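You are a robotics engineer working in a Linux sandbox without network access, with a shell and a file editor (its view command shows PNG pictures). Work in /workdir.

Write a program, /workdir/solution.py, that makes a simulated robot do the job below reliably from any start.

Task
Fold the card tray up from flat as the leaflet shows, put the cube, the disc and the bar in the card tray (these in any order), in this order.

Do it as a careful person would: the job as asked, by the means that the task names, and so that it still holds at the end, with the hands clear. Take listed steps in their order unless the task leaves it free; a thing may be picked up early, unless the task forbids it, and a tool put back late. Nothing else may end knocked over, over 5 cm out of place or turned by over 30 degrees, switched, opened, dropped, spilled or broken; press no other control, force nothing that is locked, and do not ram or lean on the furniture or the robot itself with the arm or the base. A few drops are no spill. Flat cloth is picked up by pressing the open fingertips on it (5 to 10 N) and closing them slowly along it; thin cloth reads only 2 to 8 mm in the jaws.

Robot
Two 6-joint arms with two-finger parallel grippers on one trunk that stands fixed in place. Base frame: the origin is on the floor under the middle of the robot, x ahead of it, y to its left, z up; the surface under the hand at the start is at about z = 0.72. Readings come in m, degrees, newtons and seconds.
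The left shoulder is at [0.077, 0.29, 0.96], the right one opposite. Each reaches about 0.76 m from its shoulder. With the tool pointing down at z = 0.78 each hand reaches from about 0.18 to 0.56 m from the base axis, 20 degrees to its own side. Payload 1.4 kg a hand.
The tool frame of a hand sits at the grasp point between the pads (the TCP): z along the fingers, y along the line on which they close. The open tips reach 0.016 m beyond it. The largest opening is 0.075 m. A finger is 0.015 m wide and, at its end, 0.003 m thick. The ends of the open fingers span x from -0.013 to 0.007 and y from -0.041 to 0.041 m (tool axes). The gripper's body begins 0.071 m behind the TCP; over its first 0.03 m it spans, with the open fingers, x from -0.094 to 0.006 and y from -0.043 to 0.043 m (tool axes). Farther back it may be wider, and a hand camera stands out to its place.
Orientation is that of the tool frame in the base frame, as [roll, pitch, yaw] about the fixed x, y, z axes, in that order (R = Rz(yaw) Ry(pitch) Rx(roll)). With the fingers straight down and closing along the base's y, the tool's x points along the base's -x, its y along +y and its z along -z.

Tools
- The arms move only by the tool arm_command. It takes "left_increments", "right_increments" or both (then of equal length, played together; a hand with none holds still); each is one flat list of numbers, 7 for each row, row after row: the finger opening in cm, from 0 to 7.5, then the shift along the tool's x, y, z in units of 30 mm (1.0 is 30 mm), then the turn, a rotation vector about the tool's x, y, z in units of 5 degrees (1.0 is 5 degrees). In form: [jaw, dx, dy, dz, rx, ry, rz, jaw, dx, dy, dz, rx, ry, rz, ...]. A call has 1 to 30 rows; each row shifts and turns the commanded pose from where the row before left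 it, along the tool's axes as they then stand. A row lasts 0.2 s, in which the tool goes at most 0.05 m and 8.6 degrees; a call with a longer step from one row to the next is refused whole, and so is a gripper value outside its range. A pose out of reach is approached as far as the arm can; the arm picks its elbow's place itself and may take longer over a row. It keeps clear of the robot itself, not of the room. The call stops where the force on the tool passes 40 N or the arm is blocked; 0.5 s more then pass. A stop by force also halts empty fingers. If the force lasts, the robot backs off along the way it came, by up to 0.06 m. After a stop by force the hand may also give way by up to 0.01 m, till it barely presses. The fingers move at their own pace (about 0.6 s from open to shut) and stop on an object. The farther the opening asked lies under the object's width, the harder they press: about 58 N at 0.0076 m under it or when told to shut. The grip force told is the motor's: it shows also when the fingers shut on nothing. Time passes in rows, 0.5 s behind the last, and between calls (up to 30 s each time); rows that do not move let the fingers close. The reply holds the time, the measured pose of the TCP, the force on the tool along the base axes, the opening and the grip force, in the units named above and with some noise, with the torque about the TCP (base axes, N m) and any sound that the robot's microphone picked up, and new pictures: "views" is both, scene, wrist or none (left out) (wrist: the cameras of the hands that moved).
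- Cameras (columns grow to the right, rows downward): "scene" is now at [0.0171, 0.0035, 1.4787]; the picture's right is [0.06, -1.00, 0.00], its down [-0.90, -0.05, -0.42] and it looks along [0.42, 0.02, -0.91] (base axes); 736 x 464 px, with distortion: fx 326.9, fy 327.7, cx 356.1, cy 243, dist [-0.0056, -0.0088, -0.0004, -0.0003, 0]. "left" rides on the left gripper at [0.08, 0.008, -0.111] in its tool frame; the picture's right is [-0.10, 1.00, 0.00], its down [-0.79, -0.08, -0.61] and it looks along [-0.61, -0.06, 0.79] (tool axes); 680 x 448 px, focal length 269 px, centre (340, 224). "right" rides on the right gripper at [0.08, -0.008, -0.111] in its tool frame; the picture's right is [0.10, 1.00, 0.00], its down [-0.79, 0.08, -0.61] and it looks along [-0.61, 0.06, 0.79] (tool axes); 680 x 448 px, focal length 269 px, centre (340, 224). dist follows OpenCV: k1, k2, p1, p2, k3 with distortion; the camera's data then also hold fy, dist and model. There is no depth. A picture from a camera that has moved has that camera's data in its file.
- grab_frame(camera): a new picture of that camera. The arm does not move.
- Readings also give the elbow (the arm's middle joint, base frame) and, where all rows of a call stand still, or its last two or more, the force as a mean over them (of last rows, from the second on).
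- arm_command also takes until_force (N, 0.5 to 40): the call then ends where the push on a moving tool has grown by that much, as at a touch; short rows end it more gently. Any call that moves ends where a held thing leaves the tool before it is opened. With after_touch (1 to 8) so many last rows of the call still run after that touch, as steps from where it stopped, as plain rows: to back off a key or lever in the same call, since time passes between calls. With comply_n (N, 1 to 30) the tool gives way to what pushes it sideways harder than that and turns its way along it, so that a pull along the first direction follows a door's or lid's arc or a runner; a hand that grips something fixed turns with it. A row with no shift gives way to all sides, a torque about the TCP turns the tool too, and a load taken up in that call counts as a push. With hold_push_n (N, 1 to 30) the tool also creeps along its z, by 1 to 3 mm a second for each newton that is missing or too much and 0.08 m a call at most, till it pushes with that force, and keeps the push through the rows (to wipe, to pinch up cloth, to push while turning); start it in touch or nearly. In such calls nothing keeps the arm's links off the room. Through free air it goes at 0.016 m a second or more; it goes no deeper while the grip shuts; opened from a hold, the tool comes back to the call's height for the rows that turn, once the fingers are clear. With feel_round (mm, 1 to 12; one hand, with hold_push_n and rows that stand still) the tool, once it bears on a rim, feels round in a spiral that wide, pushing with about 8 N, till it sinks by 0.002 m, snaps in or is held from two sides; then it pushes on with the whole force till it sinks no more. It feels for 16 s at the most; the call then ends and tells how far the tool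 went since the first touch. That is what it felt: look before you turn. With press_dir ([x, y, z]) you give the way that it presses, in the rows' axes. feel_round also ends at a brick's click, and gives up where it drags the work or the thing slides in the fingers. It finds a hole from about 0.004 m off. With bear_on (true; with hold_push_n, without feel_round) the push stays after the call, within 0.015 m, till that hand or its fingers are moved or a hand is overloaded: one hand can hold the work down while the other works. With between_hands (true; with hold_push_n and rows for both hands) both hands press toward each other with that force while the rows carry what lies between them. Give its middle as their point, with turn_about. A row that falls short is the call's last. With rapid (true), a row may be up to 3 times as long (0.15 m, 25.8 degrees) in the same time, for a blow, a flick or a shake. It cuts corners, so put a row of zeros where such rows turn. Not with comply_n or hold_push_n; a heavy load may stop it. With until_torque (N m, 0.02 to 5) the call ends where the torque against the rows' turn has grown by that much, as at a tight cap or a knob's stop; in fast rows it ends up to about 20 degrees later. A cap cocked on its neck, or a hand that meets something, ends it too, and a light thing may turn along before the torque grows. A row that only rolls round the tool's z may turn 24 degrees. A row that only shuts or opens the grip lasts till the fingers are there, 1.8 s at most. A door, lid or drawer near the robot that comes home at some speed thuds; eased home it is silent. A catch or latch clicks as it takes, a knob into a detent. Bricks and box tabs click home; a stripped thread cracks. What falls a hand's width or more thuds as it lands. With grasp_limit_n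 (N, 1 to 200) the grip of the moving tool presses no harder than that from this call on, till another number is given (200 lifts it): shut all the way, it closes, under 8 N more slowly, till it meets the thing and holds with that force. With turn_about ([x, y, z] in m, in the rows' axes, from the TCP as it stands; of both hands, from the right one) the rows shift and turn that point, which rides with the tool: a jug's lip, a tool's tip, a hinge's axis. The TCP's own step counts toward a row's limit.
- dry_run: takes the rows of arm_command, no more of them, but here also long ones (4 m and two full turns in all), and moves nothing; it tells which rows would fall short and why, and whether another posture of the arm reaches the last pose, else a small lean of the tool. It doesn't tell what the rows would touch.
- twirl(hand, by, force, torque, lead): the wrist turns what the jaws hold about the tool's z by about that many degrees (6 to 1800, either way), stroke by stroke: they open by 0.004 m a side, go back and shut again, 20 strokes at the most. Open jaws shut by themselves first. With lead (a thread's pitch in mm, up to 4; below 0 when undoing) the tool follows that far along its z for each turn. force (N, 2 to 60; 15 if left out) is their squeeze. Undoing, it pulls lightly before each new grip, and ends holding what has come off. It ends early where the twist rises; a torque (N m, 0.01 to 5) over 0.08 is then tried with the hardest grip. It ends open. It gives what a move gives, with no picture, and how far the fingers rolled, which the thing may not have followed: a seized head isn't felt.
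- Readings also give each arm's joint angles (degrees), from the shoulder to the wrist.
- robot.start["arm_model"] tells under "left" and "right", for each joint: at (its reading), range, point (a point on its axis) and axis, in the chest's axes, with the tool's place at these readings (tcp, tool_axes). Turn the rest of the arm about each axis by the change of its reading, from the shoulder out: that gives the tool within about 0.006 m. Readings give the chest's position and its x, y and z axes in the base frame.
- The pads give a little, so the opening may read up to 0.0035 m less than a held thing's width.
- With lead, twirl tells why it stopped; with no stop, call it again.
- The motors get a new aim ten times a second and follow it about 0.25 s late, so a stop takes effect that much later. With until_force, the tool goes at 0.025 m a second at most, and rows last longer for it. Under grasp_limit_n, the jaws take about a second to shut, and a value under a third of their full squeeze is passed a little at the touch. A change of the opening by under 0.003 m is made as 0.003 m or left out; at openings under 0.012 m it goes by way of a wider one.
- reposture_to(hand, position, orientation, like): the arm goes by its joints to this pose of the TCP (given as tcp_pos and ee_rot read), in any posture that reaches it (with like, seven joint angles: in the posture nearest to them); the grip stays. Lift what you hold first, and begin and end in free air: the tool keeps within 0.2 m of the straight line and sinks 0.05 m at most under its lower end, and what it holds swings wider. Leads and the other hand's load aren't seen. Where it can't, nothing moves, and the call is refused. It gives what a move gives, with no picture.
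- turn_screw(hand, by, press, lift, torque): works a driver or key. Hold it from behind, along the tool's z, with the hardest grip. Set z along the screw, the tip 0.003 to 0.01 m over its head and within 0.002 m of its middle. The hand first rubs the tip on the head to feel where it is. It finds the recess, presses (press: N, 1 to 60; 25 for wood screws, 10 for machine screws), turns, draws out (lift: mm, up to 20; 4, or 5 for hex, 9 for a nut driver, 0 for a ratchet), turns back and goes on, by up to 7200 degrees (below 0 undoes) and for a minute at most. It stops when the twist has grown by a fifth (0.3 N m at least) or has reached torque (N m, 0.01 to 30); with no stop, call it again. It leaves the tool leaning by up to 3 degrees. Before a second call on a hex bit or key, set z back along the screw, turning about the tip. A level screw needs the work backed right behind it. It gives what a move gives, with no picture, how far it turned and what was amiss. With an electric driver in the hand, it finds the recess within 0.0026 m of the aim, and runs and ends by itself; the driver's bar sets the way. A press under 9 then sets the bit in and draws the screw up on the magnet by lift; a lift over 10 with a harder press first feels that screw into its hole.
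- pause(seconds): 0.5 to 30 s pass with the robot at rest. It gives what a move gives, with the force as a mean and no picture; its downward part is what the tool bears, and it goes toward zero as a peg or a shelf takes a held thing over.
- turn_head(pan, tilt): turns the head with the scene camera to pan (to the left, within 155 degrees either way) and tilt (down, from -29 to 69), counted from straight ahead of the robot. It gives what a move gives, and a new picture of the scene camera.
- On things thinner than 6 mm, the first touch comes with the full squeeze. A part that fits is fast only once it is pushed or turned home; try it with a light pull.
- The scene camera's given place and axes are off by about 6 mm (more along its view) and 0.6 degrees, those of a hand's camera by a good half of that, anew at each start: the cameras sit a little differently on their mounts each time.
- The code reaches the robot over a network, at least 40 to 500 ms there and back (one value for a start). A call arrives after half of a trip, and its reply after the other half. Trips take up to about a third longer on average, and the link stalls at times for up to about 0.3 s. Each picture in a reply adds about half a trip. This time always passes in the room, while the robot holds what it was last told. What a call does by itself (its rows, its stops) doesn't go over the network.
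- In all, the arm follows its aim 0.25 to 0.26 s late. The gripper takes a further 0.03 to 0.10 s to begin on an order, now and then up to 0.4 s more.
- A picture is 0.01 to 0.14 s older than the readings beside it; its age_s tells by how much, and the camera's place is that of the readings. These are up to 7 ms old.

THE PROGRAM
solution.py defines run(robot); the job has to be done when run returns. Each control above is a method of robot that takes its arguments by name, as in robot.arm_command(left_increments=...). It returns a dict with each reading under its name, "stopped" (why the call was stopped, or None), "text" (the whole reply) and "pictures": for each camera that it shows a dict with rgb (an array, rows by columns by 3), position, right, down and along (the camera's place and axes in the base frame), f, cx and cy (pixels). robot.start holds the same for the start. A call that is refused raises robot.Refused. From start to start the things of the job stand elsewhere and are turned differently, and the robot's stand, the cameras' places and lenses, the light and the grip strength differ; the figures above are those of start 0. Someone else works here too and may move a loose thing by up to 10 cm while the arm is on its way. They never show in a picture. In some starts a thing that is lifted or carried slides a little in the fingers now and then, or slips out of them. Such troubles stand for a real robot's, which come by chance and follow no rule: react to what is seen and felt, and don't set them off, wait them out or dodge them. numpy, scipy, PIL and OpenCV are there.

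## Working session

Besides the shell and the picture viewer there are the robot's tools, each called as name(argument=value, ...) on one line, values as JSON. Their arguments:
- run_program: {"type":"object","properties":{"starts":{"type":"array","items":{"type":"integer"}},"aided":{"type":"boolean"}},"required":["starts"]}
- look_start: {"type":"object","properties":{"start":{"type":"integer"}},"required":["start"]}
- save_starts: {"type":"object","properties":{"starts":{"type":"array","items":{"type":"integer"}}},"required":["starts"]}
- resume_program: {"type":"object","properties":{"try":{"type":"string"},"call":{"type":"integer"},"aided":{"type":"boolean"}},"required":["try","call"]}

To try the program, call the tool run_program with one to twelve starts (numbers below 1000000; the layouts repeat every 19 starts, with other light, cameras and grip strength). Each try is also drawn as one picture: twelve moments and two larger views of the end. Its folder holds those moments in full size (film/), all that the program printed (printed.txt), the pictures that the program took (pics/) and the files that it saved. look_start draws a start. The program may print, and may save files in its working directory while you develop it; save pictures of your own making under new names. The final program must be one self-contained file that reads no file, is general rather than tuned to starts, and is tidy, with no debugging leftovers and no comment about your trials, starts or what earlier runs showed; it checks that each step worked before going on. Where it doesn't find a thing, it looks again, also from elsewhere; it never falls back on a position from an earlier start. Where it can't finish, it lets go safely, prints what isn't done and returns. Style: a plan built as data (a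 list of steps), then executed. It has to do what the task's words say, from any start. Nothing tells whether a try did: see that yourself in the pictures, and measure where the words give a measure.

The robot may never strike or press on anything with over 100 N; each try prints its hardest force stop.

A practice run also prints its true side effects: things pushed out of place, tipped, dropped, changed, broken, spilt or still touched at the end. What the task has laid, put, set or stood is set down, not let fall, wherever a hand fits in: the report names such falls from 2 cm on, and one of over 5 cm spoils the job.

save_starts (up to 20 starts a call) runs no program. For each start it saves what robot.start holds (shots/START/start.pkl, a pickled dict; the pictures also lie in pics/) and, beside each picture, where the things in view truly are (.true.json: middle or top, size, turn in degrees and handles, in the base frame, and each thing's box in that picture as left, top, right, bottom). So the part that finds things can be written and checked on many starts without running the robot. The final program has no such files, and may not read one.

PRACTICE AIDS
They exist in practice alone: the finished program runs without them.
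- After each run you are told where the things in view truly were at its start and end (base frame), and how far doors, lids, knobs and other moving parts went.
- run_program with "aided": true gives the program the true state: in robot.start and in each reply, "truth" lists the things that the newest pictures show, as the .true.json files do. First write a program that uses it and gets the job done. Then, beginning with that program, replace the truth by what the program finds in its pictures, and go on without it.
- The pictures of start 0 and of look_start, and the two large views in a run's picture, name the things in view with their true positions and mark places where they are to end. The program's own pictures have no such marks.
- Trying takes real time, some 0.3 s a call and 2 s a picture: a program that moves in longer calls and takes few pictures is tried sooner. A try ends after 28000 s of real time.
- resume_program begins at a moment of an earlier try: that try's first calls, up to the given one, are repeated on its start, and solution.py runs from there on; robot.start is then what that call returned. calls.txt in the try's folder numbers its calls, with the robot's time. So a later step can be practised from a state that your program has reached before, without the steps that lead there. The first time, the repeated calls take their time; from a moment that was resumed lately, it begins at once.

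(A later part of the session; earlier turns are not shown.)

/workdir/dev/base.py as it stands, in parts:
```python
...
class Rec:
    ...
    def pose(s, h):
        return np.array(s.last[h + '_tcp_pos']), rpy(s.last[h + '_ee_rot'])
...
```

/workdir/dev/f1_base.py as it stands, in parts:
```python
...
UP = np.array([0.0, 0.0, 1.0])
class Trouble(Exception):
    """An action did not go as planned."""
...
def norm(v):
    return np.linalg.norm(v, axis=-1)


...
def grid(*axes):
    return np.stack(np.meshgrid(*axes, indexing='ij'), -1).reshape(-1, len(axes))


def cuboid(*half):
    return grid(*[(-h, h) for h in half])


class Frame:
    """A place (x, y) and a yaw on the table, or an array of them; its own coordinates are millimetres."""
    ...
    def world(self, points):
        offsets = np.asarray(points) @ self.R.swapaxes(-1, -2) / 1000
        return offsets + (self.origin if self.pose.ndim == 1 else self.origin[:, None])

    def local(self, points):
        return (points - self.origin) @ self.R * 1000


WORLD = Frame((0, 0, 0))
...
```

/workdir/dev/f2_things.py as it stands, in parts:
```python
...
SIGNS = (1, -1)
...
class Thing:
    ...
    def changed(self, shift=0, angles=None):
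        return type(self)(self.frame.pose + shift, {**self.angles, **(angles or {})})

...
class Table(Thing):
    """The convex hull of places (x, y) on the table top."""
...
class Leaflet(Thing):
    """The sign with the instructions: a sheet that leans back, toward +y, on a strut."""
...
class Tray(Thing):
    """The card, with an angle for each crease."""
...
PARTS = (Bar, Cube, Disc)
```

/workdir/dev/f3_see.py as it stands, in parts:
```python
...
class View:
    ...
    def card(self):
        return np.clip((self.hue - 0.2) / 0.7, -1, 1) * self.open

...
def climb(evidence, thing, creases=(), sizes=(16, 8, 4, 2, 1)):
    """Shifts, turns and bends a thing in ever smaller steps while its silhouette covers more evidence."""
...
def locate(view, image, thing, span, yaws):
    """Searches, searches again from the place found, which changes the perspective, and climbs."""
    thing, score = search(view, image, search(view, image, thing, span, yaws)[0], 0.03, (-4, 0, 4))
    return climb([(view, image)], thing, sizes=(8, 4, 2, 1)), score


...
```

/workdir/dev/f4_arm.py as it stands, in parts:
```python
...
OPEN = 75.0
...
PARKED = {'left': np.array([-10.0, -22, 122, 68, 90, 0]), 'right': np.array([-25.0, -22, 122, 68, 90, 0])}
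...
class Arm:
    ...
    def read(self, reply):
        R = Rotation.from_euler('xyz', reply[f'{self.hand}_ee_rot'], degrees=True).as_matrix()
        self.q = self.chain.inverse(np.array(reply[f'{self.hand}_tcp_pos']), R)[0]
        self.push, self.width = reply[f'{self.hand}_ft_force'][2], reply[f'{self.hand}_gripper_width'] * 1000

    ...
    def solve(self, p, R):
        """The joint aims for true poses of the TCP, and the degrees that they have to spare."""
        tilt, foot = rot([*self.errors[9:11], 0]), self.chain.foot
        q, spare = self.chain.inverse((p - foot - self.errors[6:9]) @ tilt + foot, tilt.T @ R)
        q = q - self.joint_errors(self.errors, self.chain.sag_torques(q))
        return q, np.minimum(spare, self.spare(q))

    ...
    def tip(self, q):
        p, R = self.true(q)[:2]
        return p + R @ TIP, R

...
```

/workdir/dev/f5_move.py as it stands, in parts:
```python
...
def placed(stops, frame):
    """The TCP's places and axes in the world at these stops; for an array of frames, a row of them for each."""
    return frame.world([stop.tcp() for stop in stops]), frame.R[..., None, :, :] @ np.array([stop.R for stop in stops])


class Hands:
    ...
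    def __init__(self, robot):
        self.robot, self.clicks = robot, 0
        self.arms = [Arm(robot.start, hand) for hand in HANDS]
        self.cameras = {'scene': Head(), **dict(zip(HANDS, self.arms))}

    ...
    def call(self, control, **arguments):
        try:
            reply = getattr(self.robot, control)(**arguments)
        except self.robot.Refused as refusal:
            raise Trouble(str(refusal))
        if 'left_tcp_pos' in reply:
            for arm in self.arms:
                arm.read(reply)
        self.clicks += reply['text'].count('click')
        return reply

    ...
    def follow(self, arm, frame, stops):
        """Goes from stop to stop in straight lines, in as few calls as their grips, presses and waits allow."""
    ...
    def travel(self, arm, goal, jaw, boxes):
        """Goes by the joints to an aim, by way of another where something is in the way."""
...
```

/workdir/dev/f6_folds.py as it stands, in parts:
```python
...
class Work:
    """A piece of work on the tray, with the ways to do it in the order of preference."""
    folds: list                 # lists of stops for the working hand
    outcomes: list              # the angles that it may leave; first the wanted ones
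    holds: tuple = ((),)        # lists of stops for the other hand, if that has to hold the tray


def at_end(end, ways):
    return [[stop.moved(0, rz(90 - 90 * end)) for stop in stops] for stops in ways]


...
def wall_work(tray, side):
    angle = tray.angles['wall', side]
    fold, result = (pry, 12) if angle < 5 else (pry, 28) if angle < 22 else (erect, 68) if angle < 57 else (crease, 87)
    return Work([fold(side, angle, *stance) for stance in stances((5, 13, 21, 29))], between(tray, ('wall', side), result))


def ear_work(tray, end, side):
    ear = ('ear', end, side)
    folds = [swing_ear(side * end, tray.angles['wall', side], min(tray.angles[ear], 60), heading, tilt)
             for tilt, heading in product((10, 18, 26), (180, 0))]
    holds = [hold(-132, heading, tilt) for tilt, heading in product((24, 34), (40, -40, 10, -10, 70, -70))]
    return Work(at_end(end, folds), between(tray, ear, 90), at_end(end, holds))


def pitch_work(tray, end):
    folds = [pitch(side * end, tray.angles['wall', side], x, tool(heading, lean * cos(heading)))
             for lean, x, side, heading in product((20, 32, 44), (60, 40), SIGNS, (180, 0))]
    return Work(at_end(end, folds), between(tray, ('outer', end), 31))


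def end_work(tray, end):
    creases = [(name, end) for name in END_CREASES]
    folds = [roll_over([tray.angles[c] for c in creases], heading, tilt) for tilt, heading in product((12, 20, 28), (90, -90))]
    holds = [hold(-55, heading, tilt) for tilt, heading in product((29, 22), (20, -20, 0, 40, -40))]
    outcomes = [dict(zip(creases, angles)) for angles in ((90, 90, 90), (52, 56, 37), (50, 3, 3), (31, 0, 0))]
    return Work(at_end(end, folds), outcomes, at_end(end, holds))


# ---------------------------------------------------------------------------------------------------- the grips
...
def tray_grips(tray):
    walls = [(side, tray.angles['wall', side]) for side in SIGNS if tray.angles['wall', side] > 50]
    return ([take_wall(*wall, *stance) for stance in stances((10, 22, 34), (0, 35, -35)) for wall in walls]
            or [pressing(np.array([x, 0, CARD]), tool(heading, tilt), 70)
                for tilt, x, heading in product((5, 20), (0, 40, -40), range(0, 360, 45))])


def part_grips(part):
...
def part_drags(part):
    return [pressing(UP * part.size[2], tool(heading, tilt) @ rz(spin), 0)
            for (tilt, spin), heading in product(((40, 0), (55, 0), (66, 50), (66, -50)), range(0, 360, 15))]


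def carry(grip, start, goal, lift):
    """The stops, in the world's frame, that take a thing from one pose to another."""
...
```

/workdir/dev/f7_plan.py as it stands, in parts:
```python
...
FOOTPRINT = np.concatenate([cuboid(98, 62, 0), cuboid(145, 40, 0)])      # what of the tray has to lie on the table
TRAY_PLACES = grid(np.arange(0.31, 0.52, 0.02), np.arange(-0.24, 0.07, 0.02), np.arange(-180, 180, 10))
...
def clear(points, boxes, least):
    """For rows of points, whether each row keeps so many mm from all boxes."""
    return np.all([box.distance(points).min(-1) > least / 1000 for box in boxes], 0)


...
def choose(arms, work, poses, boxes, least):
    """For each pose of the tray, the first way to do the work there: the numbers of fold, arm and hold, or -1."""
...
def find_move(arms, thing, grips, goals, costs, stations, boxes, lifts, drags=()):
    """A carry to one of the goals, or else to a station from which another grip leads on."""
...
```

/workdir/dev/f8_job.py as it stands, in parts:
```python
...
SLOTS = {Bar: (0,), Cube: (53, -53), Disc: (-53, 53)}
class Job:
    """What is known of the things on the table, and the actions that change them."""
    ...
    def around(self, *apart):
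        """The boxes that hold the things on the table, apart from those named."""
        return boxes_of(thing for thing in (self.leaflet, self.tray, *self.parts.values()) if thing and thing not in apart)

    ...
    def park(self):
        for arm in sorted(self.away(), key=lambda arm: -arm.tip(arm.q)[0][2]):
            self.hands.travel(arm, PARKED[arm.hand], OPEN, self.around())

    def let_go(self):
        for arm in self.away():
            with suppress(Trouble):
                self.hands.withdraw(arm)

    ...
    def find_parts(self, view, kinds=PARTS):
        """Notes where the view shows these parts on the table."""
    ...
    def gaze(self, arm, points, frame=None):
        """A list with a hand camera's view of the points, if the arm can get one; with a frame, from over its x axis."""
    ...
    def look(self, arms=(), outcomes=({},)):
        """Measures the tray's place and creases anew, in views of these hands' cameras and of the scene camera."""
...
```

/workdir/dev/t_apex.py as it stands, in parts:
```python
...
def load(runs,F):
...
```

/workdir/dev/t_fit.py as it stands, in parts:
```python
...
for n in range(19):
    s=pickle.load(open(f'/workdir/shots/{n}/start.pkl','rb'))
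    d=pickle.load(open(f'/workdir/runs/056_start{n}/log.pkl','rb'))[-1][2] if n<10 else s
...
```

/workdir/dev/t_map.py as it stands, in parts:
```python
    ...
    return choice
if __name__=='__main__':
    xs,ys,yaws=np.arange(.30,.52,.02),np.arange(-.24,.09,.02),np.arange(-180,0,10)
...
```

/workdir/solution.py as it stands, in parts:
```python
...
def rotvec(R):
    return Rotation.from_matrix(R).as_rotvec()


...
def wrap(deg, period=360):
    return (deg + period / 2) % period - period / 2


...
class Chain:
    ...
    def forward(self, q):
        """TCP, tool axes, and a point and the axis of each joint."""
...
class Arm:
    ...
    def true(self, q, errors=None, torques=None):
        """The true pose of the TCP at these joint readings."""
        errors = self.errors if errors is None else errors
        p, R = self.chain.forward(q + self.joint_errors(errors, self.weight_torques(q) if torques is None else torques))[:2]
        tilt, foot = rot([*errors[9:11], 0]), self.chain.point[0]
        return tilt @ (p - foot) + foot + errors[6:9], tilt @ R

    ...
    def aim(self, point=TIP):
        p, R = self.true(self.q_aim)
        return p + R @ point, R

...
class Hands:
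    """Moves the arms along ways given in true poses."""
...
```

```bash
cd /workdir; cat dev/f8_job.py; cat dev/xp.py; cat dev/mk.sh; cat dev/fake.py
```

```text
# ---------------------------------------------------------------------------------------------------- the job

HEAD_POSES = ((-12, 58), (-22, 64), (0, 52))        # pan and tilt
SLOTS = {Bar: (0,), Cube: (53, -53), Disc: (-53, 53)}


class Job:
    """What is known of the things on the table, and the actions that change them."""

    def __init__(self, robot):
        self.hands = Hands(robot)
        self.arms = self.hands.arms[::-1]
        self.table = self.tray = self.leaflet = None
        self.parts, self.locked, self.placed = {}, set(), set()
        self.calibrated, self.head_poses = False, cycle(HEAD_POSES)

    def around(self, *apart):
        """The boxes that hold the things on the table, apart from those named."""
        return boxes_of(thing for thing in (self.leaflet, self.tray, *self.parts.values()) if thing and thing not in apart)

    def away(self):
        return [arm for arm in self.arms if norm(arm.aim - PARKED[arm.hand]) > 0.1]

    def park(self):
        for arm in sorted(self.away(), key=lambda arm: -arm.tip(arm.q)[0][2]):
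            self.hands.travel(arm, PARKED[arm.hand], OPEN, self.around())

    def let_go(self):
        for arm in self.away():
            with suppress(Trouble):
                self.hands.withdraw(arm)

    # ------------------------------------------------------------------------------------------------ looking

    def survey(self):
        """Finds the table, the flat blank, the leaflet and the parts."""
        for arm in self.away():
            self.hands.travel(arm, np.r_[arm.aim[0], PARKED[arm.hand][1:]], OPEN, [])
        self.park()
        self.hands.call('turn_head', **dict(zip(('pan', 'tilt'), next(self.head_poses))))
        scene = self.hands.view('scene')
        self.table = table_top(scene)
        middle = self.table.points().mean(0)[:2]
        self.leaflet = locate(scene, scene.paper(), Leaflet((*middle, -135)), 0.35, np.arange(-60, 61, 5))[0]
        blank, quality = fit_tray([scene], [Tray((*middle, -135))], {}, 0.35, np.arange(-88, 90, 4))
        if quality < 0.45:
            raise Trouble('the blank is not to be seen')
        self.tray = blank
        self.find_parts(scene)

    def find_parts(self, view, kinds=PARTS):
        """Notes where the view shows these parts on the table."""
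        free = cv2.erode(view.outline(self.table)[0], np.ones((3, 3))) * view.without(boxes_of([self.leaflet, self.tray]))
        for kind in set(kinds) - self.placed:
            part, score = locate(view, view.part(kind) * free, kind((*self.table.points().mean(0)[:2], 0)), 0.45,
                                 np.arange(0, kind.period, 15))
            if score > 0.42:
                self.parts[kind] = part

    def calibrate(self):
        """Shows the blank to each hand's camera from many sides, and fits the errors of the arms and cameras to it."""
        shots, tips = [(self.hands.cameras['scene'], self.hands.view('scene'), self.tray)], []
        for arm in self.arms:
            aims, _, seen = viewpoints(arm, self.tray.points(), self.around())
            aims, picks, points = aims[seen > 0.6 * seen.max(initial=0)], [PARKED[arm.hand]], []
            for _ in range(min(8, len(aims))):
                picks.append(aims[norm((aims[:, None] - picks) * (2, 1, 1, 1, 1, 0.5)).min(1).argmax()])
            for aim in sorted(picks[1:], key=lambda aim: aim[5]):
                self.hands.travel(arm, aim, OPEN, self.around())
                view = self.hands.view(arm.hand)
                shots.append((arm, view, locate(view, view.card(), self.tray, 0.05, np.arange(-12, 13, 4))[0]))
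                points.append([fingertip(view.light, guess) for guess in arm.fingertips(view, arm.errors)])
            points = [pair for pair in points if all(point is not None for point in pair)]
            tips += [(arm, view, np.median(points, 0))] if points else []
            self.park()
        before = self.tray
        self.look()
        if norm(self.tray.points() - before.points()).max() > 0.005:
            raise Trouble('the blank was moved meanwhile')
        for reach in (14, 5):
            edges = [(carrier, view, trace(view, blank, reach)) for carrier, view, blank in shots]
            self.tray, misses = calibrate([edge for edge in edges if len(edge[2][0]) > 20], tips, self.tray)
            for carrier, view, _ in shots:
                view.pos, view.R = carrier.camera(view, carrier.errors)
            shots = [(carrier, view, self.tray) for carrier, view, _ in shots]
        if len(misses) < 9 or np.median(misses) > 1:
            raise Trouble('the pictures of the blank do not agree')
        self.calibrated, self.table = True, table_top(shots[0][1])
        self.leaflet = climb([(shots[0][1], shots[0][1].paper())], self.leaflet)
        self.find_parts(shots[0][1])

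    def gaze(self, arm, points, frame=None):
        """A list with a hand camera's view of the points, if the arm can get one; with a frame, from over its x axis."""
        aims, eyes, seen = viewpoints(arm, points, self.around())
        if not len(aims):
            return []
        aside = np.abs(frame.local(eyes)[:, 1]) / 200 if frame else norm(eyes - points.mean(0))
        self.hands.travel(arm, aims[np.argmax(seen - aside - norm(aims - arm.aim) / 1000)], OPEN, self.around())
        return [self.hands.view(arm.hand)]

    def look(self, arms=(), outcomes=({},)):
        """Measures the tray's place and creases anew, in views of these hands' cameras and of the scene camera."""
        angles, guesses = self.tray.angles, [self.tray.changed(0, outcome) for outcome in outcomes]
        spreads = {c: 2 for c in angles if abs(angles[c]) > 5} | {c: 5 for c in angles if c[0] == 'ear' and angles['wall', c[2]] > 57}
        spreads |= dict.fromkeys(outcomes[0], 20)
        corners = np.concatenate([np.arange(len(Tray.FLAT)), *[CARRIED[crease] for crease in outcomes[0]] * 3])
        views = []
        for arms, span, turn in ((arms, 0.05, 15), ((), 0.25, 88), (self.arms, 0.25, 88)):
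            for arm in arms:
                views += self.gaze(arm, self.tray.points()[corners], self.tray.frame)
                self.park()
            self.park()
            scene = self.hands.view('scene')
            tray, quality = fit_tray(views + [scene], guesses, spreads, span, np.arange(-turn, turn + 1, 5))
            if quality > 0.5:
                self.tray = tray
                return self.find_parts(scene)
        raise Trouble('the tray is not to be seen')

    def approach(self, arm, stop, thing, ignored=()):
        """Brings a hand to its first stop over a thing."""
        self.hands.travel(arm, arm.solve(*placed([stop], thing.frame))[0][0], 0 if stop.grip else stop.gap, self.around())

    def check_tray(self, arm):
        """Makes sure, from the hand that is about to touch it, that the tray is still in its place."""
        view = self.hands.view(arm.hand)
        moved = climb([(view, view.card())], self.tray, sizes=(16, 8, 4))
        if norm(moved.frame.origin - self.tray.frame.origin) > 0.014 or abs(moved.frame.yaw - self.tray.frame.yaw) > 8:
            raise Trouble('the tray is not where it was')

    # ------------------------------------------------------------------------------------------------ working

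    def fold(self, works, later=()):
        """Does one of the works, or else first moves the tray to where the first of them, and what comes later, can be done."""
        boxes, here = self.around(self.tray), self.tray.frame.pose[None]
        offers = [(*choose(self.arms, work, here, boxes, 3)[0], work) for work in works]
        offers = [offer for offer in offers if offer[0] >= 0]
        if not offers:
            return self.move_tray([works[0], *later])
        fold, k, held, work = min(offers, key=lambda offer: offer[0])
        arm, holder, stops, holding = self.arms[k], self.arms[1 - k], work.folds[fold], work.holds[held]
        with self.watching([arm], work.outcomes):
            for n, (mover, way) in enumerate([(holder, holding), (arm, stops)][not holding:]):
                self.approach(mover, way[0], self.tray)
                if n == 0:
                    self.check_tray(mover)
                self.hands.follow(mover, self.tray.frame, way[1:])
            if holding:
                self.hands.follow(holder, self.tray.frame, holding[:1])
                self.hands.travel(holder, PARKED[holder.hand], OPEN, self.around())

    @contextmanager
    def watching(self, arms, outcomes=({},)):
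        """Looks at the tray after an action, also if that was broken off."""
        try:
            yield
        except Trouble:
            self.let_go()
            self.park()
            self.look(arms, outcomes)
            raise
        self.look(arms, outcomes)

    def move_tray(self, works):
        boxes, frames = self.around(self.tray), Frame(TRAY_PLACES)
        free = (self.table.inside(frames.world(FOOTPRINT)).min(1) > 0) & clear(frames.world(self.tray.cloud()), boxes, 15)
        stations, stages = TRAY_PLACES[free], []
        goals, costs = stations, np.zeros(len(stations))
        for work in works:
            choice = choose(self.arms, work, goals, boxes, 10)[:, 0]
            if not np.any(choice >= 0):
                break
            goals, costs = goals[choice >= 0], (costs + choice / len(work.folds))[choice >= 0]
            stages.append((goals, costs))
        grips = tray_grips(self.tray)
        for goals, costs in stages[::-1]:
            move = find_move(self.arms, self.tray, grips, goals, costs, stations, boxes, (40, 75))
            if move:
                break
        else:
            raise Trouble('there is no room to go on')
        arm, grip, goal, lift = move
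        with self.watching([arm]):
            self.approach(arm, grip[0], self.tray)
            self.check_tray(arm)
            self.hands.follow(arm, WORLD, carry(grip, self.tray.frame.pose, goal, lift)[1:])
            self.tray = Tray(goal, self.tray.angles)

    def raise_wall(self, least):
        tray = self.tray
        sides = sorted((side for side in SIGNS if tray.angles['wall', side] < least), key=lambda side: -tray.angles['wall', side])
        self.fold([wall_work(tray, side) for side in sides[:1 if tray.angles['wall', sides[0]] > 5 else 2]])


np.set_printoptions(precision=1, suppress=True, linewidth=200)
class Spy:
    """dev wrapper: logs calls"""
    def __init__(s, robot, start=None, first=0):
        s.r = robot; s.start = dict(robot.start); s.Refused = robot.Refused; s.log = []; s.known = {t['name']: t for t in robot.start.get('truth', [])}; s.n = first; s.truth = robot.start.get('truth')
        if start is not None: s.start['arm_model'] = start
        s.log.append(('start', {}, s.start))
    def __getattr__(s, name):
        def f(**kw):
            o = getattr(s.r, name)(**kw); s.n += 1; s.log.append((name, kw, o))
            if o.get('pictures') and 'truth' in o: s.truth = o['truth']; s.known.update({t['name']: t for t in o['truth']})
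            for line in o['text'].split('\n'):
                if not line.startswith(('left_', 'right_', 'chest', 'head', 'time', 'left joints', 'right joints', 'truth')) and name != 'dry_run' and line.strip() not in ('', 'taken'): print(f'   [{s.n}]', line[:230])
            return o
        return f
    def save(s): pickle.dump(s.log, open('log.pkl', 'wb'))
class XP:
    def __init__(s, robot, state=None):
        if state:
            d = pickle.load(open(state, 'rb')); s.spy = Spy(robot, d['model'], d['n']); s.h = Hands(s.spy); s.f = Frame(*d['frame']); s.off = d.get('off'); s.spy.known = {**d.get('known', {}), **s.spy.known}
            for k, a in s.h.arms.items(): a.errors, a.q_aim, a.jaw = d[k]
        else:
            s.spy = Spy(robot); s.h = Hands(s.spy)
    def mark(s, name):
        d = dict(known=s.spy.known, off=getattr(s, 'off', None), model=s.spy.start['arm_model'], n=s.spy.n, frame=(*s.f.origin[:2], s.f.yaw), **{k: (a.errors, a.q_aim, a.jaw) for k, a in s.h.arms.items()})
        pickle.dump(d, open(name + '.pkl', 'wb')); print('MARK', name, s.spy.n)
    def T(s, x, y, z): return s.f.world([x, y, z])
    def rep(s, tag, hands='l', point=TIP):
        t = f'{s.spy.n:3d} {tag}:'
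        for h in hands:
            a = s.h.arms['left' if h == 'l' else 'right']
            t += f' {h} aim {s.f.local(a.aim(point)[0])} at {s.f.local(a.at(point))} F {s.f.R.T @ a.force}'
        o = s.h.reply
        if o.get('pictures') and 'truth' in o:
            ang = {''.join(w[0] for w in x['name'].split()[2:]): round(x['now']) for x in o['truth'] if 'now' in x and abs(x['now']) > 1.5}
            t += ' | ' + ' '.join(f'{k}={v}' for k, v in sorted(ang.items()))
            for x in o['truth']:
                if x['name'] == 'card tray': t += f" tray {s.f.local(np.array(x['centre']) - (*s.off[:2], 0))} {wrap(x['yaw'] - s.f.yaw):.0f} {x['tilt']}"
        print(t)
def dev_calib(x):
    h = x.h
    x.f, fit = locate_blank(View(h.reply['pictures']['scene']))
    C = x.f.origin; traces, tips = [], []
    park = {'left': dict(p=np.array([0.27, 0.2, 0.95]), R=tool(-30, 10)), 'right': dict(p=np.array([0.25, -0.36, 0.95]), R=tool(0, 10))}
    h.move({k: [dict(park[k], jaw=OPEN)] for k in HANDS})
    for hand, sg in (('right', 1), ('left', -1)):
        a = h.arms[hand]
        d = C - a.chain.point[0]; head = np.degrees(np.arctan2(d[1], d[0]))
        for yaw, tilt, roll, dist in ((0, 5, 0, .26), (0, 20, 0, .22), (-25, 10, 20, .24), (40, 20, -15, .24), (70, 5, -10, .24), (20, -5, 15, .2), (-30, 15, 0, .3)):
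            for lean in range(0, 45, 4):
                R = rz(head) @ ry(-lean) @ tool(sg * yaw, tilt, sg * roll); p = C - R @ unit([-0.42, 0, 0.9]) * dist + R @ [-0.077, 0, 0.127]
                q, miss = a.solve(p - R @ TIP, R, a.q_aim, 0.15)
                if miss < 1e-3 and q[2] > np.radians(40): break

            h.move({hand: [dict(p=p, R=R, rest=4)]}, views='wrist')
            v = h.view(hand, False)
            f, fit = locate_blank(v, x.f, 0.06)
            tr = trace_blank(v, f)
            if tr is not None: traces.append((hand, v, 0, tr))
            uv = [fingertip(v.light, g) for g in v.project(finger_points(v.width), *Arm.mount(v, a.errors))]

            if all(u is not None for u in uv): tips.append((hand, v, np.array(uv)))
        h.move({hand: [park[hand]]})
    best = []
    for hand in HANDS:
        T = [t for t in tips if t[0] == hand]; best.append((hand, T[0][1], np.median([t[2] for t in T], 0)))
    import time; t = time.time()
    (x.f,), rms = calibrate(h.arms, traces, best, [x.f])
    print('rms', np.round(rms, 2).tolist(), time.time() - t, x.f.origin.round(4).tolist(), x.f.yaw)
    t = [t for t in x.spy.start['truth'] if t['name'] == 'card tray'][0]
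    x.off = np.array([*(t['centre'][:2] - x.f.origin[:2]), 0])
def finger(side, jaw):
    return np.array([0.005, side * (jaw / 2 + 0.001), 0.016])
def retruth(x):
    off = x.off
    """dev: moves the frame with the truth's tray, keeping the offset that the calibration has"""
    t = x.spy.known['card tray']
    x.f = Frame(t['centre'][0] - off[0], t['centre'][1] - off[1], t['yaw'] - off[2])

def angle(x, name): return x.spy.known.get('card tray ' + name, {'now': 0})['now']
def tab(x, end='right'):
    c = np.cumsum([np.radians(angle(x, f'{end} {k}')) for k in ('outer wall', 'wall top', 'inner wall')])
    return np.round([98.3 + np.cos(c) @ [53, 6.85, 54.35], 1.5 + np.sin(c) @ [53, 6.85, 54.35]], 2).tolist()
#!/bin/bash
cd /workdir/dev; cat s_base.py s_view.py s_arm.py xp.py $@ > ../solution.py
"""dev: runs solution.run against a kinematic stand-in (no physics), to catch reach errors and typos"""
import sys,pickle,numpy as np,os
from scipy.spatial.transform import Rotation as Ro
src=open('/workdir/solution.py').read(); S={}; exec(compile(src,'solution.py','exec'),S)
L=pickle.load(open(f'/workdir/runs/{sys.argv[1]}/log.pkl','rb')); k=int(sys.argv[2]) if len(sys.argv)>2 else -1
last=dict(L[k][2]); 
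for _,_,o in L[:k if k>0 else None][::-1]:
    if 'truth' in o and o.get('pictures'): last.setdefault('truth',o['truth']); break
class Robot:
    start=dict(last, arm_model=L[0][2]['arm_model']); Refused=RuntimeError
    def __getattr__(s,n): return lambda **kw: dict(last,stopped=None,text='')
os.chdir('/workdir/tmp'); S['run'](Robot())
```

View /workdir/start0/pics/000_scene.png

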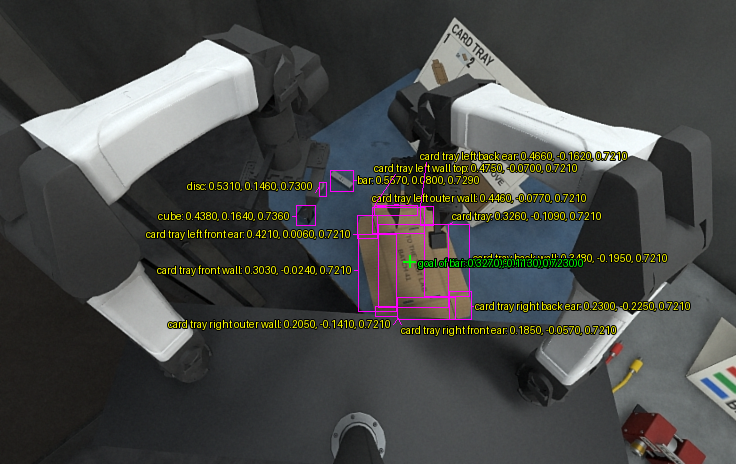

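```bash
cd /workdir/dev; python - <<'EOF'
import re
s=open('f6_folds.py').read()
s=s.replace("""    holds: tuple = ((),)        # lists of stops for the other hand, if that has to hold the tray
""","""    holds: tuple = ((),)        # lists of stops for the other hand, if that has to hold the tray
    locks: int = 0              # the end whose tabs should click
""")
s=s.replace("""    return Work(at_end(end, folds), outcomes, at_end(end, holds))

""","""    return Work(at_end(end, folds), outcomes, at_end(end, holds), end)


# Each stage gives the works of its kind that can come next; it is done when there are none.

def wall_stage(tray, locked, least):
    sides = [side for side in SIGNS if tray.angles['wall', side] < least]
    return [wall_work(tray, side) for side in [side for side in sides if 5 < tray.angles['wall', side] < 57] or sides]


def ear_stage(tray, locked):
    return [ear_work(tray, end, side) for end, side in product(SIGNS, SIGNS) if tray.angles['ear', end, side] < 74]


def end_stage(tray, locked):
    ends = [end for end in SIGNS if end not in locked]
    return [end_work(tray, end) for end in ends if tray.angles['outer', end] > 20] or [pitch_work(tray, end) for end in ends]


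STAGES = {'stand the long walls up': partial(wall_stage, least=57), 'crease the long walls square': partial(wall_stage, least=82),
          'swing the ears in': ear_stage, 'roll the ends over and lock their tabs': end_stage}


def ahead(stage, tray, locked):
    \"\"\"The works that are left from a stage on, if each turns out as wanted.\"\"\"
    stages = list(STAGES.values())
    for stage in stages[stages.index(stage):]:
        while works := stage(tray, locked):
            yield works[0]
            tray, locked = tray.changed(0, works[0].outcomes[0]), locked | {works[0].locks}

""")
open('f6_folds.py','w').write(s)

s=open('f8_job.py').read()
i=s.index("    def approach(")
s=s[:i]+'''    def seek(self, kind):
        """Searches the table for a part, with the scene camera turned anew and then with the hands' cameras."""
        self.hands.call('turn_head', **dict(zip(('pan', 'tilt'), next(self.head_poses))))
        self.find_parts(self.hands.view('scene'))
        middle = self.table.points().mean(0)
        for arm, corner in product(self.arms[::-1], (middle, *self.table.points()[::len(self.table.points()) // 5 or 1])):
            if kind in self.parts:
                break
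            for view in self.gaze(arm, (corner + middle) / 2 + cuboid(0.1, 0.1, 0)):
                self.find_parts(view, [kind])
            self.park()

    def spot(self, view, part):
        """The part as a hand's camera shows it near its expected place, or None."""
        seen, score = locate(view, view.part(part), part, 0.04, np.arange(-part.period / 2, part.period / 2, 7.5))
        return (seen.changed(UP * (part.frame.yaw - seen.frame.yaw)) if isinstance(part, Disc) else seen) if score > 0.42 else None

    def inside(self, part):
        return bool(part) and np.all(np.abs(self.tray.frame.local(part.frame.origin)[:2]) < (76, 48))

    def approach(self, arm, stop, thing):
        """Brings a hand to its first stop over a thing."""
        self.hands.travel(arm, arm.solve(*placed([stop], thing.frame))[0][0], 0 if stop.grip else stop.gap, self.around())

    def check_tray(self, arm):
        """Makes sure, from the hand that is about to touch it, that the tray is still in its place."""
        view = self.hands.view(arm.hand)
        moved = climb([(view, view.card())], self.tray, sizes=(16, 8, 4))
        if norm(moved.frame.origin - self.tray.frame.origin) > 0.014 or abs(moved.frame.yaw - self.tray.frame.yaw) > 8:
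            raise Trouble('the tray is not where it was')

    # ------------------------------------------------------------------------------------------------ working

    @contextmanager
    def watching(self, arms, outcomes=({},)):
        """Looks at the tray after an action, also if that was broken off."""
        try:
            yield
        except Trouble:
            self.let_go()
            self.park()
            self.look(arms, outcomes)
            raise
        self.look(arms, outcomes)

    def fold(self, stage):
        """Does one of the stage's works, or else moves the tray to where that can be done."""
        boxes, here = self.around(self.tray), self.tray.frame.pose[None]
        offers = [(*choose(self.arms, work, here, boxes, 3)[0], work) for work in stage(self.tray, self.locked())]
        offers = [offer for offer in offers if offer[0] >= 0]
        if not offers:
            return self.move_tray(ahead(stage, self.tray, self.locked()))
        fold, k, held, work = min(offers, key=lambda offer: offer[0])
        arm, holder, stops, holding = self.arms[k], self.arms[1 - k], work.folds[fold], work.holds[held]
        self.hands.heard = self.clicks[work.locks]
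        with self.watching([arm], work.outcomes):
            for n, (mover, way) in enumerate([(holder, holding), (arm, stops)][not holding:]):
                self.approach(mover, way[0], self.tray)
                if n == 0:
                    self.check_tray(mover)
                self.hands.follow(mover, self.tray.frame, way[1:])
            if holding:
                self.hands.follow(holder, self.tray.frame, holding[:1])
                self.hands.travel(holder, PARKED[holder.hand], OPEN, self.around())

    def move_tray(self, works):
        """Moves the tray to where as many as may be of the coming works can be done."""
        boxes, frames = self.around(self.tray), Frame(TRAY_PLACES)
        free = (self.table.inside(frames.world(FOOTPRINT)).min(1) > 0) & clear(frames.world(self.tray.cloud()), boxes, 15)
        stations, stages = TRAY_PLACES[free], []
        goals, costs = stations, np.zeros(len(stations))
        for work in works:
            choice = choose(self.arms, work, goals, boxes, 10)[:, 0]
            if not np.any(choice >= 0):
                break
            goals, costs = goals[choice >= 0], (costs + choice / len(work.folds))[choice >= 0]
            stages.append((goals, costs))
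        grips = tray_grips(self.tray)
        for goals, costs in stages[::-1]:
            move = find_move(self.arms, self.tray, grips, goals, costs, stations, boxes, (40, 75))
            if move:
                break
        else:
            raise Trouble('there is no room to go on')
        arm, grip, goal, lift = move
        with self.watching([arm]):
            self.approach(arm, grip[0], self.tray)
            self.check_tray(arm)
            self.hands.follow(arm, WORLD, carry(grip, self.tray.frame.pose, goal, lift)[1:])
            self.tray = Tray(goal, self.tray.angles)

    def plan_part(self, part):
        """A move of the part into the tray, or to where it is better reached."""
        boxes, cloud = self.around(part, self.tray) + self.tray.boxes()[1:], part.cloud()
        spots = grid(np.add.outer(SLOTS[type(part)], (0, -8, 8)).ravel(), (0, -14, 14), np.arange(0, 360, 15))
        goals = np.column_stack([self.tray.frame.world(spots * (1, 1, 0))[:, :2], self.tray.frame.yaw + spots[:, 2]])
        fits = clear(Frame(goals).world(cloud), boxes, 11)
        costs = (np.abs(spots[:, 1]) + np.abs(Frame(spots / (1000, 1000, 1)).world(cloud)[..., 0]).min(1) * -1000 * np.abs(np.sign(spots[:, 0]))) / 60
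        stations = part.frame.pose + grid(*[np.arange(-0.24, 0.25, 0.03)] * 2, np.arange(-90, 91, 30))
        points = Frame(stations).world(cloud)
        free = (self.table.inside(points).min(1) > 20) & clear(points, self.around(part), 40)
        move = find_move(self.arms, part, part_grips(part), goals[fits], costs[fits], stations[free], boxes, (68,), part_drags(part))
        if not move:
            raise Trouble(f'the {part.name} cannot be reached')
        return move

    def put(self, kind):
        """Takes a part into the tray, or a stage nearer to it."""
        if kind not in self.parts:
            self.seek(kind)
        for _ in range(3):
            if kind not in self.parts:
                raise Trouble(f'the {kind.name} is not to be seen')
            part = self.parts[kind]
            arm, grip, goal, lift = self.plan_part(part)
            self.park(arm)
            self.approach(arm, grip[0], part)
            seen = self.spot(self.hands.view(arm.hand), part)
            self.parts.pop(kind)
            self.parts |= {kind: seen} if seen else {}
            if seen and norm(seen.points() - part.points()).max() < 0.012:
                break
        else:
            raise Trouble(f'the {kind.name} does not stay in its place')
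        stops = carry(grip, seen.frame.pose, goal, lift)
        with self.watching([]):
            self.hands.follow(arm, WORLD, stops[:3])
            if lift and abs(arm.width - grip[2].gap) > 7:
                raise Trouble(f'the {kind.name} is not in the grip')
            self.hands.follow(arm, WORLD, stops[3:])
            seen = self.spot(self.hands.view(arm.hand), kind(goal))
            if self.inside(seen):
                self.parts[kind] = seen
                self.placed.add(kind)


# ---------------------------------------------------------------------------------------------------- the plan

@dataclass
class Step:
    aim: str
    done: callable              # tells of the job whether the aim is reached
    act: callable               # brings the job a move nearer to it
    moves: int                  # how many of these it may take


def folding(aim, moves):
    return Step(aim, lambda job: not STAGES[aim](job.tray, job.locked()), partial(Job.fold, stage=STAGES[aim]), moves)


def putting(kind):
    return Step(f'put the {kind.name} in the tray', lambda job: kind in job.placed, partial(Job.put, kind=kind), 8)


PLAN = [Step('find the blank', lambda job: job.tray, Job.survey, 4),
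        Step('learn where the hands truly are', lambda job: job.calibrated, Job.calibrate, 3),
        folding('stand the long walls up', 18),
        folding('crease the long walls square', 8),
        folding('swing the ears in', 14),
        folding('roll the ends over and lock their tabs', 16),
        *[putting(kind) for kind in PARTS]]


def carry_out(job, plan):
    """Takes the steps in order; gives those that are left undone."""
    for number, step in enumerate(plan):
        for _ in range(step.moves):
            if step.done(job):
                break
            try:
                step.act(job)
            except Trouble as trouble:
                print(f'{step.aim}: {trouble}')
                job.let_go()
                with suppress(Trouble):
                    job.park()
        if not step.done(job):
            return plan[number:]
    return []


def run(robot):
    undone = carry_out(Job(robot), PLAN)
    print('Not done: ' + '; '.join(step.aim for step in undone) if undone else 'The tray is folded and holds the three parts.')
'''
s=s.replace("""        self.parts, self.locked, self.placed = {}, set(), set()
""","""        self.parts, self.placed, self.clicks = {}, set(), {end: [] for end in (0, *SIGNS)}
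""")
s=s.replace("""    def away(self):""","""    def locked(self):
        return {end for end in SIGNS if len(self.clicks[end]) > 1}

    def away(self):""")
s=s.replace("""    def park(self):
        for arm in sorted(self.away(), key=lambda arm: -arm.tip(arm.q)[0][2]):
""","""    def park(self, busy=None):
        for arm in sorted(set(self.away()) - {busy}, key=lambda arm: -arm.tip(arm.q)[0][2]):
""")
open('f8_job.py','w').write(s)
s=open('f5_move.py').read()
s=s.replace("self.robot, self.clicks = robot, 0","self.robot, self.heard = robot, []")
s=s.replace("self.clicks += reply['text'].count('click')","self.heard += ['click'] * reply['text'].count('click')")
open('f5_move.py','w').write(s)
EOF
cat > mk.sh <<'EOF'
#!/bin/bash
# builds ../solution.py; with arguments, appends those dev files
cd /workdir/dev; cat f1_base.py f2_things.py f3_see.py f4_arm.py f5_move.py f6_folds.py f7_plan.py f8_job.py $@ > ../solution.py
EOF
python - <<'EOF'
import pickle
L=pickle.load(open('/workdir/runs/056_start3/log.pkl','rb'))
for n,kw,o in L:
    print(n,[k for k in kw],[k for k in o if not k.startswith(('left_','right_'))], list(o.get('pictures',{})))
print(L[-1][2]['text'][:1500])
for t in L[-1][2].get('truth',[]): print(t)
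EOF
cat /workdir/runs/056_start3/calls.txt | cut -c1-200
```

```text
start [] ['stopped', 'text', 'time_s', 'chest position', 'chest axes', 'head pan, tilt', 'truth', 'pictures', 'arm_model'] ['scene', 'right', 'left']
arm_command ['views', 'left_increments', 'right_increments'] ['stopped', 'text', 'time_s', "left joints allow a turn about the tool's z of", "right joints allow a turn about the tool's z of", 'chest position', 'chest axes', 'head pan, tilt', 'truth', 'pictures'] ['scene']
time_s: 2.4
left_tcp_pos: [0.2738, 0.1984, 0.9685]
left_ee_rot: [179.7, 10.7, 150.6]
left_ft_force: [2.3, -2.8, 2.0]
left_wrist_torque: [0.03, -0.04, 0.02]
left_gripper_width: 0.0749
left_grip_force: 0.2
left_joint angles: [25.8, -8.0, 0.0, 113.7, 63.6, 89.6, -3.6]
left_elbow: [0.0451, 0.307, 1.2211]
right_tcp_pos: [0.2552, -0.3612, 0.969]
right_ee_rot: [-179.3, 11.0, 178.8]
right_ft_force: [2.0, 0.2, 2.7]
right_wrist_torque: [-0.03, -0.07, -0.03]
right_gripper_width: 0.0749
right_grip_force: 0.1
right_joint angles: [-16.1, -15.6, 0.0, 119.6, 65.2, 87.9, -14.6]
right_elbow: [0.0109, -0.2861, 1.2141]
left joints allow a turn about the tool's z of: [120.0, -130.0]
right joints allow a turn about the tool's z of: [150.0, -110.0]
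chest position: [-0.0002, 0.0001, 0.9602]
chest axes: [[1.0, 0.0, 0.0], [0.0, 1.0, 0.0], [0.0, 0.0, 1.0]]
head pan, tilt: [-12.1, 58.0]
{'name': 'card tray', 'centre': [0.375, -0.205, 0.721], 'size': [0.196, 0.123, 0.003], 'yaw': -137.0, 'tilt': 0, 'foot_top_z': [0.72, 0.723]}
{'name': 'cube', 'centre': [0.636, 0.042, 0.736], 'size': [0.033, 0.033, 0.033], 'yaw': -165.0, 'tilt': 0, 'foot_top_z': [0.72, 0.753]}
{'name': 'card tray inside', 'top': [0.378, -0.208, 0.723], 'size': [0.152, 0.096], 'yaw': -137.0}
{'name': 'disc', 'centre': [0.692, -0.086, 0.73], 'size': [0.046, 0.046, 0.02], 'yaw': 39.0, 'tilt': 0, 'foot_top_z': [0.72, 0.74]}
{'name': 'bar', 'centre': [0.54, 0.105, 0.729], 'size': [0.018, 0.07, 0.018], 'yaw': 127.0, 'tilt': 0, 'foot_top_z': [0.72, 0.738]}
{'name': 'card tray right inner wall', 'centre': [0.241, -0.331, 0.721], 'handles': [[0.228, -0.344, 0.721]], 'moves': 'turns', 'axis': [-0.69, 0.73, 0.0], 'pivot': [0.26, -0.314, 0.721], 'now': 0.0, 'shut_open': [90.0, 0.0]}
{'name': 'card tray right wall top', 'centre': [0.262, -0.311, 0.721], 'moves': 'turns', 'axis': [-0.69, 0.73, 0.0], 'pivot': [0.265, -0.309, 0.721], 'now': 0.0, 'shut_open': [90.0, 0.0]}
{'name': 'card tray right outer wall', 'centre': [0.284, -0.291, 0.721], 'moves': 'turns', 'axis': [-0.69, 0.73, 0.0], 'pivot': [0.304, -0.272, 0.721], 'now': 0.0, 'shut_open': [90.0, 0.0]}
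{'name': 'card tray right back ear', 'centre': [0.346, -0.352, 0.721], 'handles': [[0.327, -0.364, 0.721]], 'moves': 'turns', 'axis': [-0.69, 0.73, 0.0], 'pivot': [0.367, -0.335, 0.721], 'now': 0.0, 'shut_open': [90.0, 0.0]}
{'name': 'card tray right front ear', 'centre': [0.227, -0.226, 0.721], 'handles': [[0.213, -0.244, 0.721]], 'moves': 'turns', 'axis': [-0.69, 0.73, 0.0], 'pivot': [0.245, -0.206, 0.721], 'now': 0.0, 'shut_open': [90.0, 0.0]}
{'name': 'black air hose', 'centre': [0.147, -0.491, 0.724], 'corners': [[0.228, -0.572, 0.727], [0.066, -0.409, 0.727], [0.066, -0.409, 0.727], [0.228, -0.572, 0.727]], 'top_z': 0.727}
{'name': 'card tray back wall', 'centre': [0.436, -0.269, 0.721], 'moves': 'turns', 'axis': [-0.73, -0.69, 0.0], 'pivot': [0.417, -0.25, 0.721], 'now': 0.0, 'shut_open': [90.0, 0.0]}
{'name': 'red air hose', 'centre': [0.114, -0.524, 0.724], 'corners': [[0.202, -0.612, 0.727], [0.025, -0.436, 0.727], [0.025, -0.436, 0.727], [0.202, -0.612, 0.727]], 'top_z': 0.727}
{'name': 'black hose plug', 'centre': [0.245, -0.589, 0.727], 'size': [0.015, 0.015, 0.047], 'yaw': 45.0, 'tilt': 90, 'foot_top_z': [0.72, 0.735]}
{'name': 'card tray front wall', 'centre': [0.315, -0.141, 0.721], 'moves': 'turns', 'axis': [0.73, 0.69, 0.0], 'pivot': [0.333, -0.16, 0.721], 'now': 0.0, 'shut_open': [90.0, 0.0]}
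{'name': 'yellow air hose', 'centre': [0.081, -0.557, 0.724], 'corners': [[0.169, -0.646, 0.727], [-0.008, -0.469, 0.727], [-0.008, -0.469, 0.727], [0.169, -0.646, 0.727]], 'top_z': 0.727}
1 2.4 s arm_command
```

```bash
cd /workdir/dev; df -h /workdir | tail -1; ls ../runs/055_start10/pics | head -5; cat t_map.py | head -40; cat > t_plan.py <<'EOF'
"""dev: runs the plan against an ideal kinematic world, on the saved layouts"""
import sys,pickle,json,time,numpy as np
src=''.join(open(f'/workdir/dev/{f}.py').read() for f in 'f1_base f2_things f3_see f4_arm f5_move f6_folds f7_plan f8_job'.split())
exec(compile(src,'/workdir/solution.py','exec'))
np.set_printoptions(precision=3,suppress=True,linewidth=200)
WORLDS=pickle.load(open('/workdir/dev/worlds.pkl','rb'))
class Robot:
    Refused=RuntimeError
    def __init__(s,n): s.start=pickle.load(open(f'/workdir/shots/{n}/start.pkl','rb'))
class FakeHands(Hands):
    rows=0
    def call(s,control,**kw): return {}
    def view(s,camera): return None
    def play(s,arm,rows,limit=FIRM,**o):
        p,R=arm.chain.forward(np.vstack([arm.aim,rows[:,:6]]))[:2]
        if norm(np.diff(p,axis=0)).max()>0.05 or norm(rotvec(R[:-1].swapaxes(1,2)@R[1:])).max()>8.6: print('  LONG ROW',norm(np.diff(p,axis=0)).max(),norm(rotvec(R[:-1].swapaxes(1,2)@R[1:])).max())
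        arm.aim=arm.q=rows[-1,:6]; arm.jaw=rows[-1,6]; arm.width=arm.jaw or s.expect; arm.push=np.nan; s.rows+=len(rows)
    def follow(s,arm,frame,stops):
        s.expect=stops[-1].gap; s.last=arm.hand,stops; Hands.follow(s,arm,frame,stops)
class FakeJob(Job):
    def __init__(s,n):
        Job.__init__(s,Robot(n)); s.hands.__class__=FakeHands; s.hands.expect=0; s.w=WORLDS[n]; s.story=[]
    def survey(s):
        for arm in s.away(): s.hands.travel(arm,np.r_[arm.aim[0],PARKED[arm.hand][1:]],OPEN,[])
        s.park(); w=s.w
        s.table,s.tray,s.leaflet=Table(w['table']),Tray(w['tray']),Leaflet(w['leaflet']); s.parts={k:k(w[k.name]) for k in PARTS}
    def calibrate(s): s.calibrated=True
    def check_tray(s,arm): pass
    def spot(s,view,part): s.parts[type(part)]=part; return part
    def look(s,arms=(),outcomes=({},)):
        for arm in arms:
            if not s.gaze(arm,s.tray.points(),s.tray.frame): s.story.append('NOGAZE')
        s.park(); s.tray=s.tray.changed(0,outcomes[0]); o=outcomes[0]
        if len(o)==3: s.hands.heard+=['click']*2
        hand=(arms[0].hand if arms else s.hands.last[0])[0]
        if o: c=list(o)[0]; s.story.append(f"{hand}:{c[0][0]}{''.join('+' if k>0 else '-' for k in c[1:])}{o[c]:.0f}")
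        elif arms: s.story.append(f"[{hand} {s.tray.frame.pose[0]:.2f},{s.tray.frame.pose[1]:.2f},{wrap(s.tray.frame.yaw):.0f}]")
        else: s.story.append(f"{hand}:part{len(s.placed)}")
if __name__=='__main__':
    for n in map(int,sys.argv[1:]) if sys.argv[1:] else range(19):
        t=time.time(); job=FakeJob(n); undone=carry_out(job,PLAN)
        print(n,np.array(job.w['tray']),' '.join(job.story),'| UNDONE '+undone[0].aim if undone else '| ok',f'{time.time()-t:.0f}s rows {job.hands.rows}',flush=True)
EOF
python - <<'EOF'
import pickle,json,numpy as np
L=pickle.load(open('/workdir/dev/leaflets.pkl','rb')); print(L)
for n in (0,10,11,12,15,16):
    T=[t for c in ('scene','left','right') for t in (lambda j: j if isinstance(j,list) else j.get('things',j))(json.load(open(f'/workdir/shots/{n}/pics/000_{c}.true.json')))]
    print(n,{t['name']:(t.get('centre'),t.get('yaw')) for t in T if not t['name'].startswith('card tray ') and 'hose' not in t['name']})
EOF
```

```text
/dev/vda        252G  2.7G   79G   4% /
119_right.json
119_right.png
120_right.json
120_right.png
121_right.json
import pickle,time,json,sys
for f in ('f1_base','f2_things','f3_see','f4_arm','f5_move','f6_folds'): exec(open(f+'.py').read())
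np.set_printoptions(precision=1,suppress=True,linewidth=200)
s=pickle.load(open(f'/workdir/shots/10/start.pkl','rb')); arms=[Arm(s,h) for h in HANDS]
def choose(work, poses, boxes, least):
    frames=Frame(poses); cache={}
    def trial(arm,stops):
        key=arm.hand,id(stops)
        if key not in cache:
            q,spare=arm.solve(*placed(stops,frames)); ok=spare.min(1)>least
            ok[ok]=arm.room(q[ok],np.array([s.gap for s in stops]),boxes).min(1)>least
            cache[key]=q,ok
        return cache[key]
    choice=np.full((len(poses),3),-1)
    for (i,fold),(k,arm),(j,held) in product(enumerate(work.folds),enumerate(arms),enumerate(work.holds)):
        q,ok=trial(arm,fold); ok=ok&(choice[:,0]<0)
        if held and ok.any():
            qh,okh=trial(arms[1-k],held); ok&=okh
            ok[ok]=arm.room(q[ok],np.array([s.gap for s in fold]),[],arms[1-k].balls(qh[ok,-1:],40)).min(1)>0
        choice[ok]=i,k,j
    return choice
if __name__=='__main__':
    xs,ys,yaws=np.arange(.30,.52,.02),np.arange(-.24,.09,.02),np.arange(-180,0,10)
    poses=grid(yaws,xs,ys)[:,[1,2,0]]
    T=Tray((0,0,0)).changed(0,{('wall',1):87,('wall',-1):87,('outer',1):31,('outer',-1):31})
    F=Tray((0,0,0))
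    works={f'ear{e}{sd}':ear_work(T,e,sd) for e in SIGNS for sd in SIGNS}
    works.update({f'pitch{e}':pitch_work(T,e) for e in SIGNS}); works.update({f'end{e}':end_work(T,e) for e in SIGNS})
    for a in (0,12,28,68):
        for sd in SIGNS: works[f'wall{sd}_{a}']=wall_work(F.changed(0,{('wall',sd):a}),sd)
    R={}
    for k,w in works.items():
        t=time.time(); R[k]=choose(w,poses,[],6); print(k,round(time.time()-t,1),(R[k][:,0]>=0).mean().round(2),end='; ')
    rows=[]
    for k,c in R.items():
        c=c.reshape(len(yaws),len(xs),len(ys),3); n=len(works[k].folds)
        im=np.zeros(c.shape,np.uint8); v=255-160*c[...,0]/n
        im[...,0]=np.where(c[...,1]==0,v,0); im[...,1]=np.where(c[...,1]==1,v,0)
        rows.append(np.hstack([np.pad(i[::-1,::-1],((1,0),(1,0),(0,0)),constant_values=120) for i in im]))
    im=cv2.resize(np.vstack(rows),None,fx=4,fy=4,interpolation=cv2.INTER_NEAREST)
{0: array([   0.61783516,   -0.18193295, -147.75605663]), 1: array([   0.50495352,   -0.22723558, -117.75605663]), 2: array([   0.58344964,   -0.28199433, -126.68295753]), 3: array([   0.52275065,   -0.33620153, -157.65831144]), 4: array([   0.61468847,   -0.27438687, -147.29281597]), 5: array([   0.48281766,   -0.25524651, -140.56098584]), 6: array([   0.59575702,   -0.20931463, -115.04887259]), 7: array([   0.5484641 ,   -0.222     , -119.43901416]), 8: array([   0.62815157,   -0.34123925, -123.08542214]), 9: array([   0.51397525,   -0.39556078, -146.76796008]), 10: array([   0.47791151,   -0.45943898, -137.01232305]), 11: array([   0.41720482,   -0.29021745, -119.95112741]), 12: array([ 1.13942239e-01, -4.95130335e-01, -1.64292396e+02]), 13: array([   0.54192836,   -0.22729813, -140.28049292]), 14: array([   0.53079255,   -0.29716742, -140.28049292]), 15: array([   0.49157738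,   -0.46418496, -133.78028313]), 16: array([   0.18133671,   -0.48967219, -169.06077605]), 17: array([   0.55 ,   -0.285, -125.   ]), 18: array([   0.62357139,   -0.23577369, -120.04887259])}
0 {'card tray': ([0.326, -0.109, 0.721], -165.0), 'cube': ([0.438, 0.164, 0.736], 66.0), 'disc': ([0.531, 0.146, 0.73], 163.0), 'bar': ([0.557, 0.08, 0.729], 144.0)}
10 {'card tray': ([0.384, -0.102, 0.721], -132.0), 'cube': ([0.686, -0.085, 0.736], 31.0), 'disc': ([0.667, 0.176, 0.73], -100.0), 'bar': ([0.578, 0.119, 0.729], -167.0)}
11 {'card tray': ([0.292, -0.041, 0.721], -131.0), 'cube': ([0.522, 0.077, 0.736], 147.0), 'disc': ([0.678, 0.117, 0.73], 105.0), 'bar': ([0.479, 0.188, 0.729], -76.0)}
12 {'card tray': ([0.323, -0.147, 0.721], -164.0), 'cube': ([0.542, 0.105, 0.736], 125.0), 'disc': ([0.644, -0.122, 0.73], 100.0), 'bar': ([0.735, -0.018, 0.729], -149.0), 'leaflet': ([0.585, -0.424, 0.853], -137.0)}
15 {'card tray': ([0.374, -0.175, 0.721], -129.0), 'cube': ([0.638, -0.044, 0.736], 37.0), 'disc': ([0.693, 0.094, 0.73], -121.0), 'bar': ([0.505, 0.056, 0.729], 74.0)}
16 {'card tray': ([0.448, -0.158, 0.721], -158.0), 'cube': ([0.55, 0.2, 0.736], 175.0), 'disc': ([0.486, 0.078, 0.73], 108.0), 'bar': ([0.707, 0.012, 0.729], -2.0)}
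```

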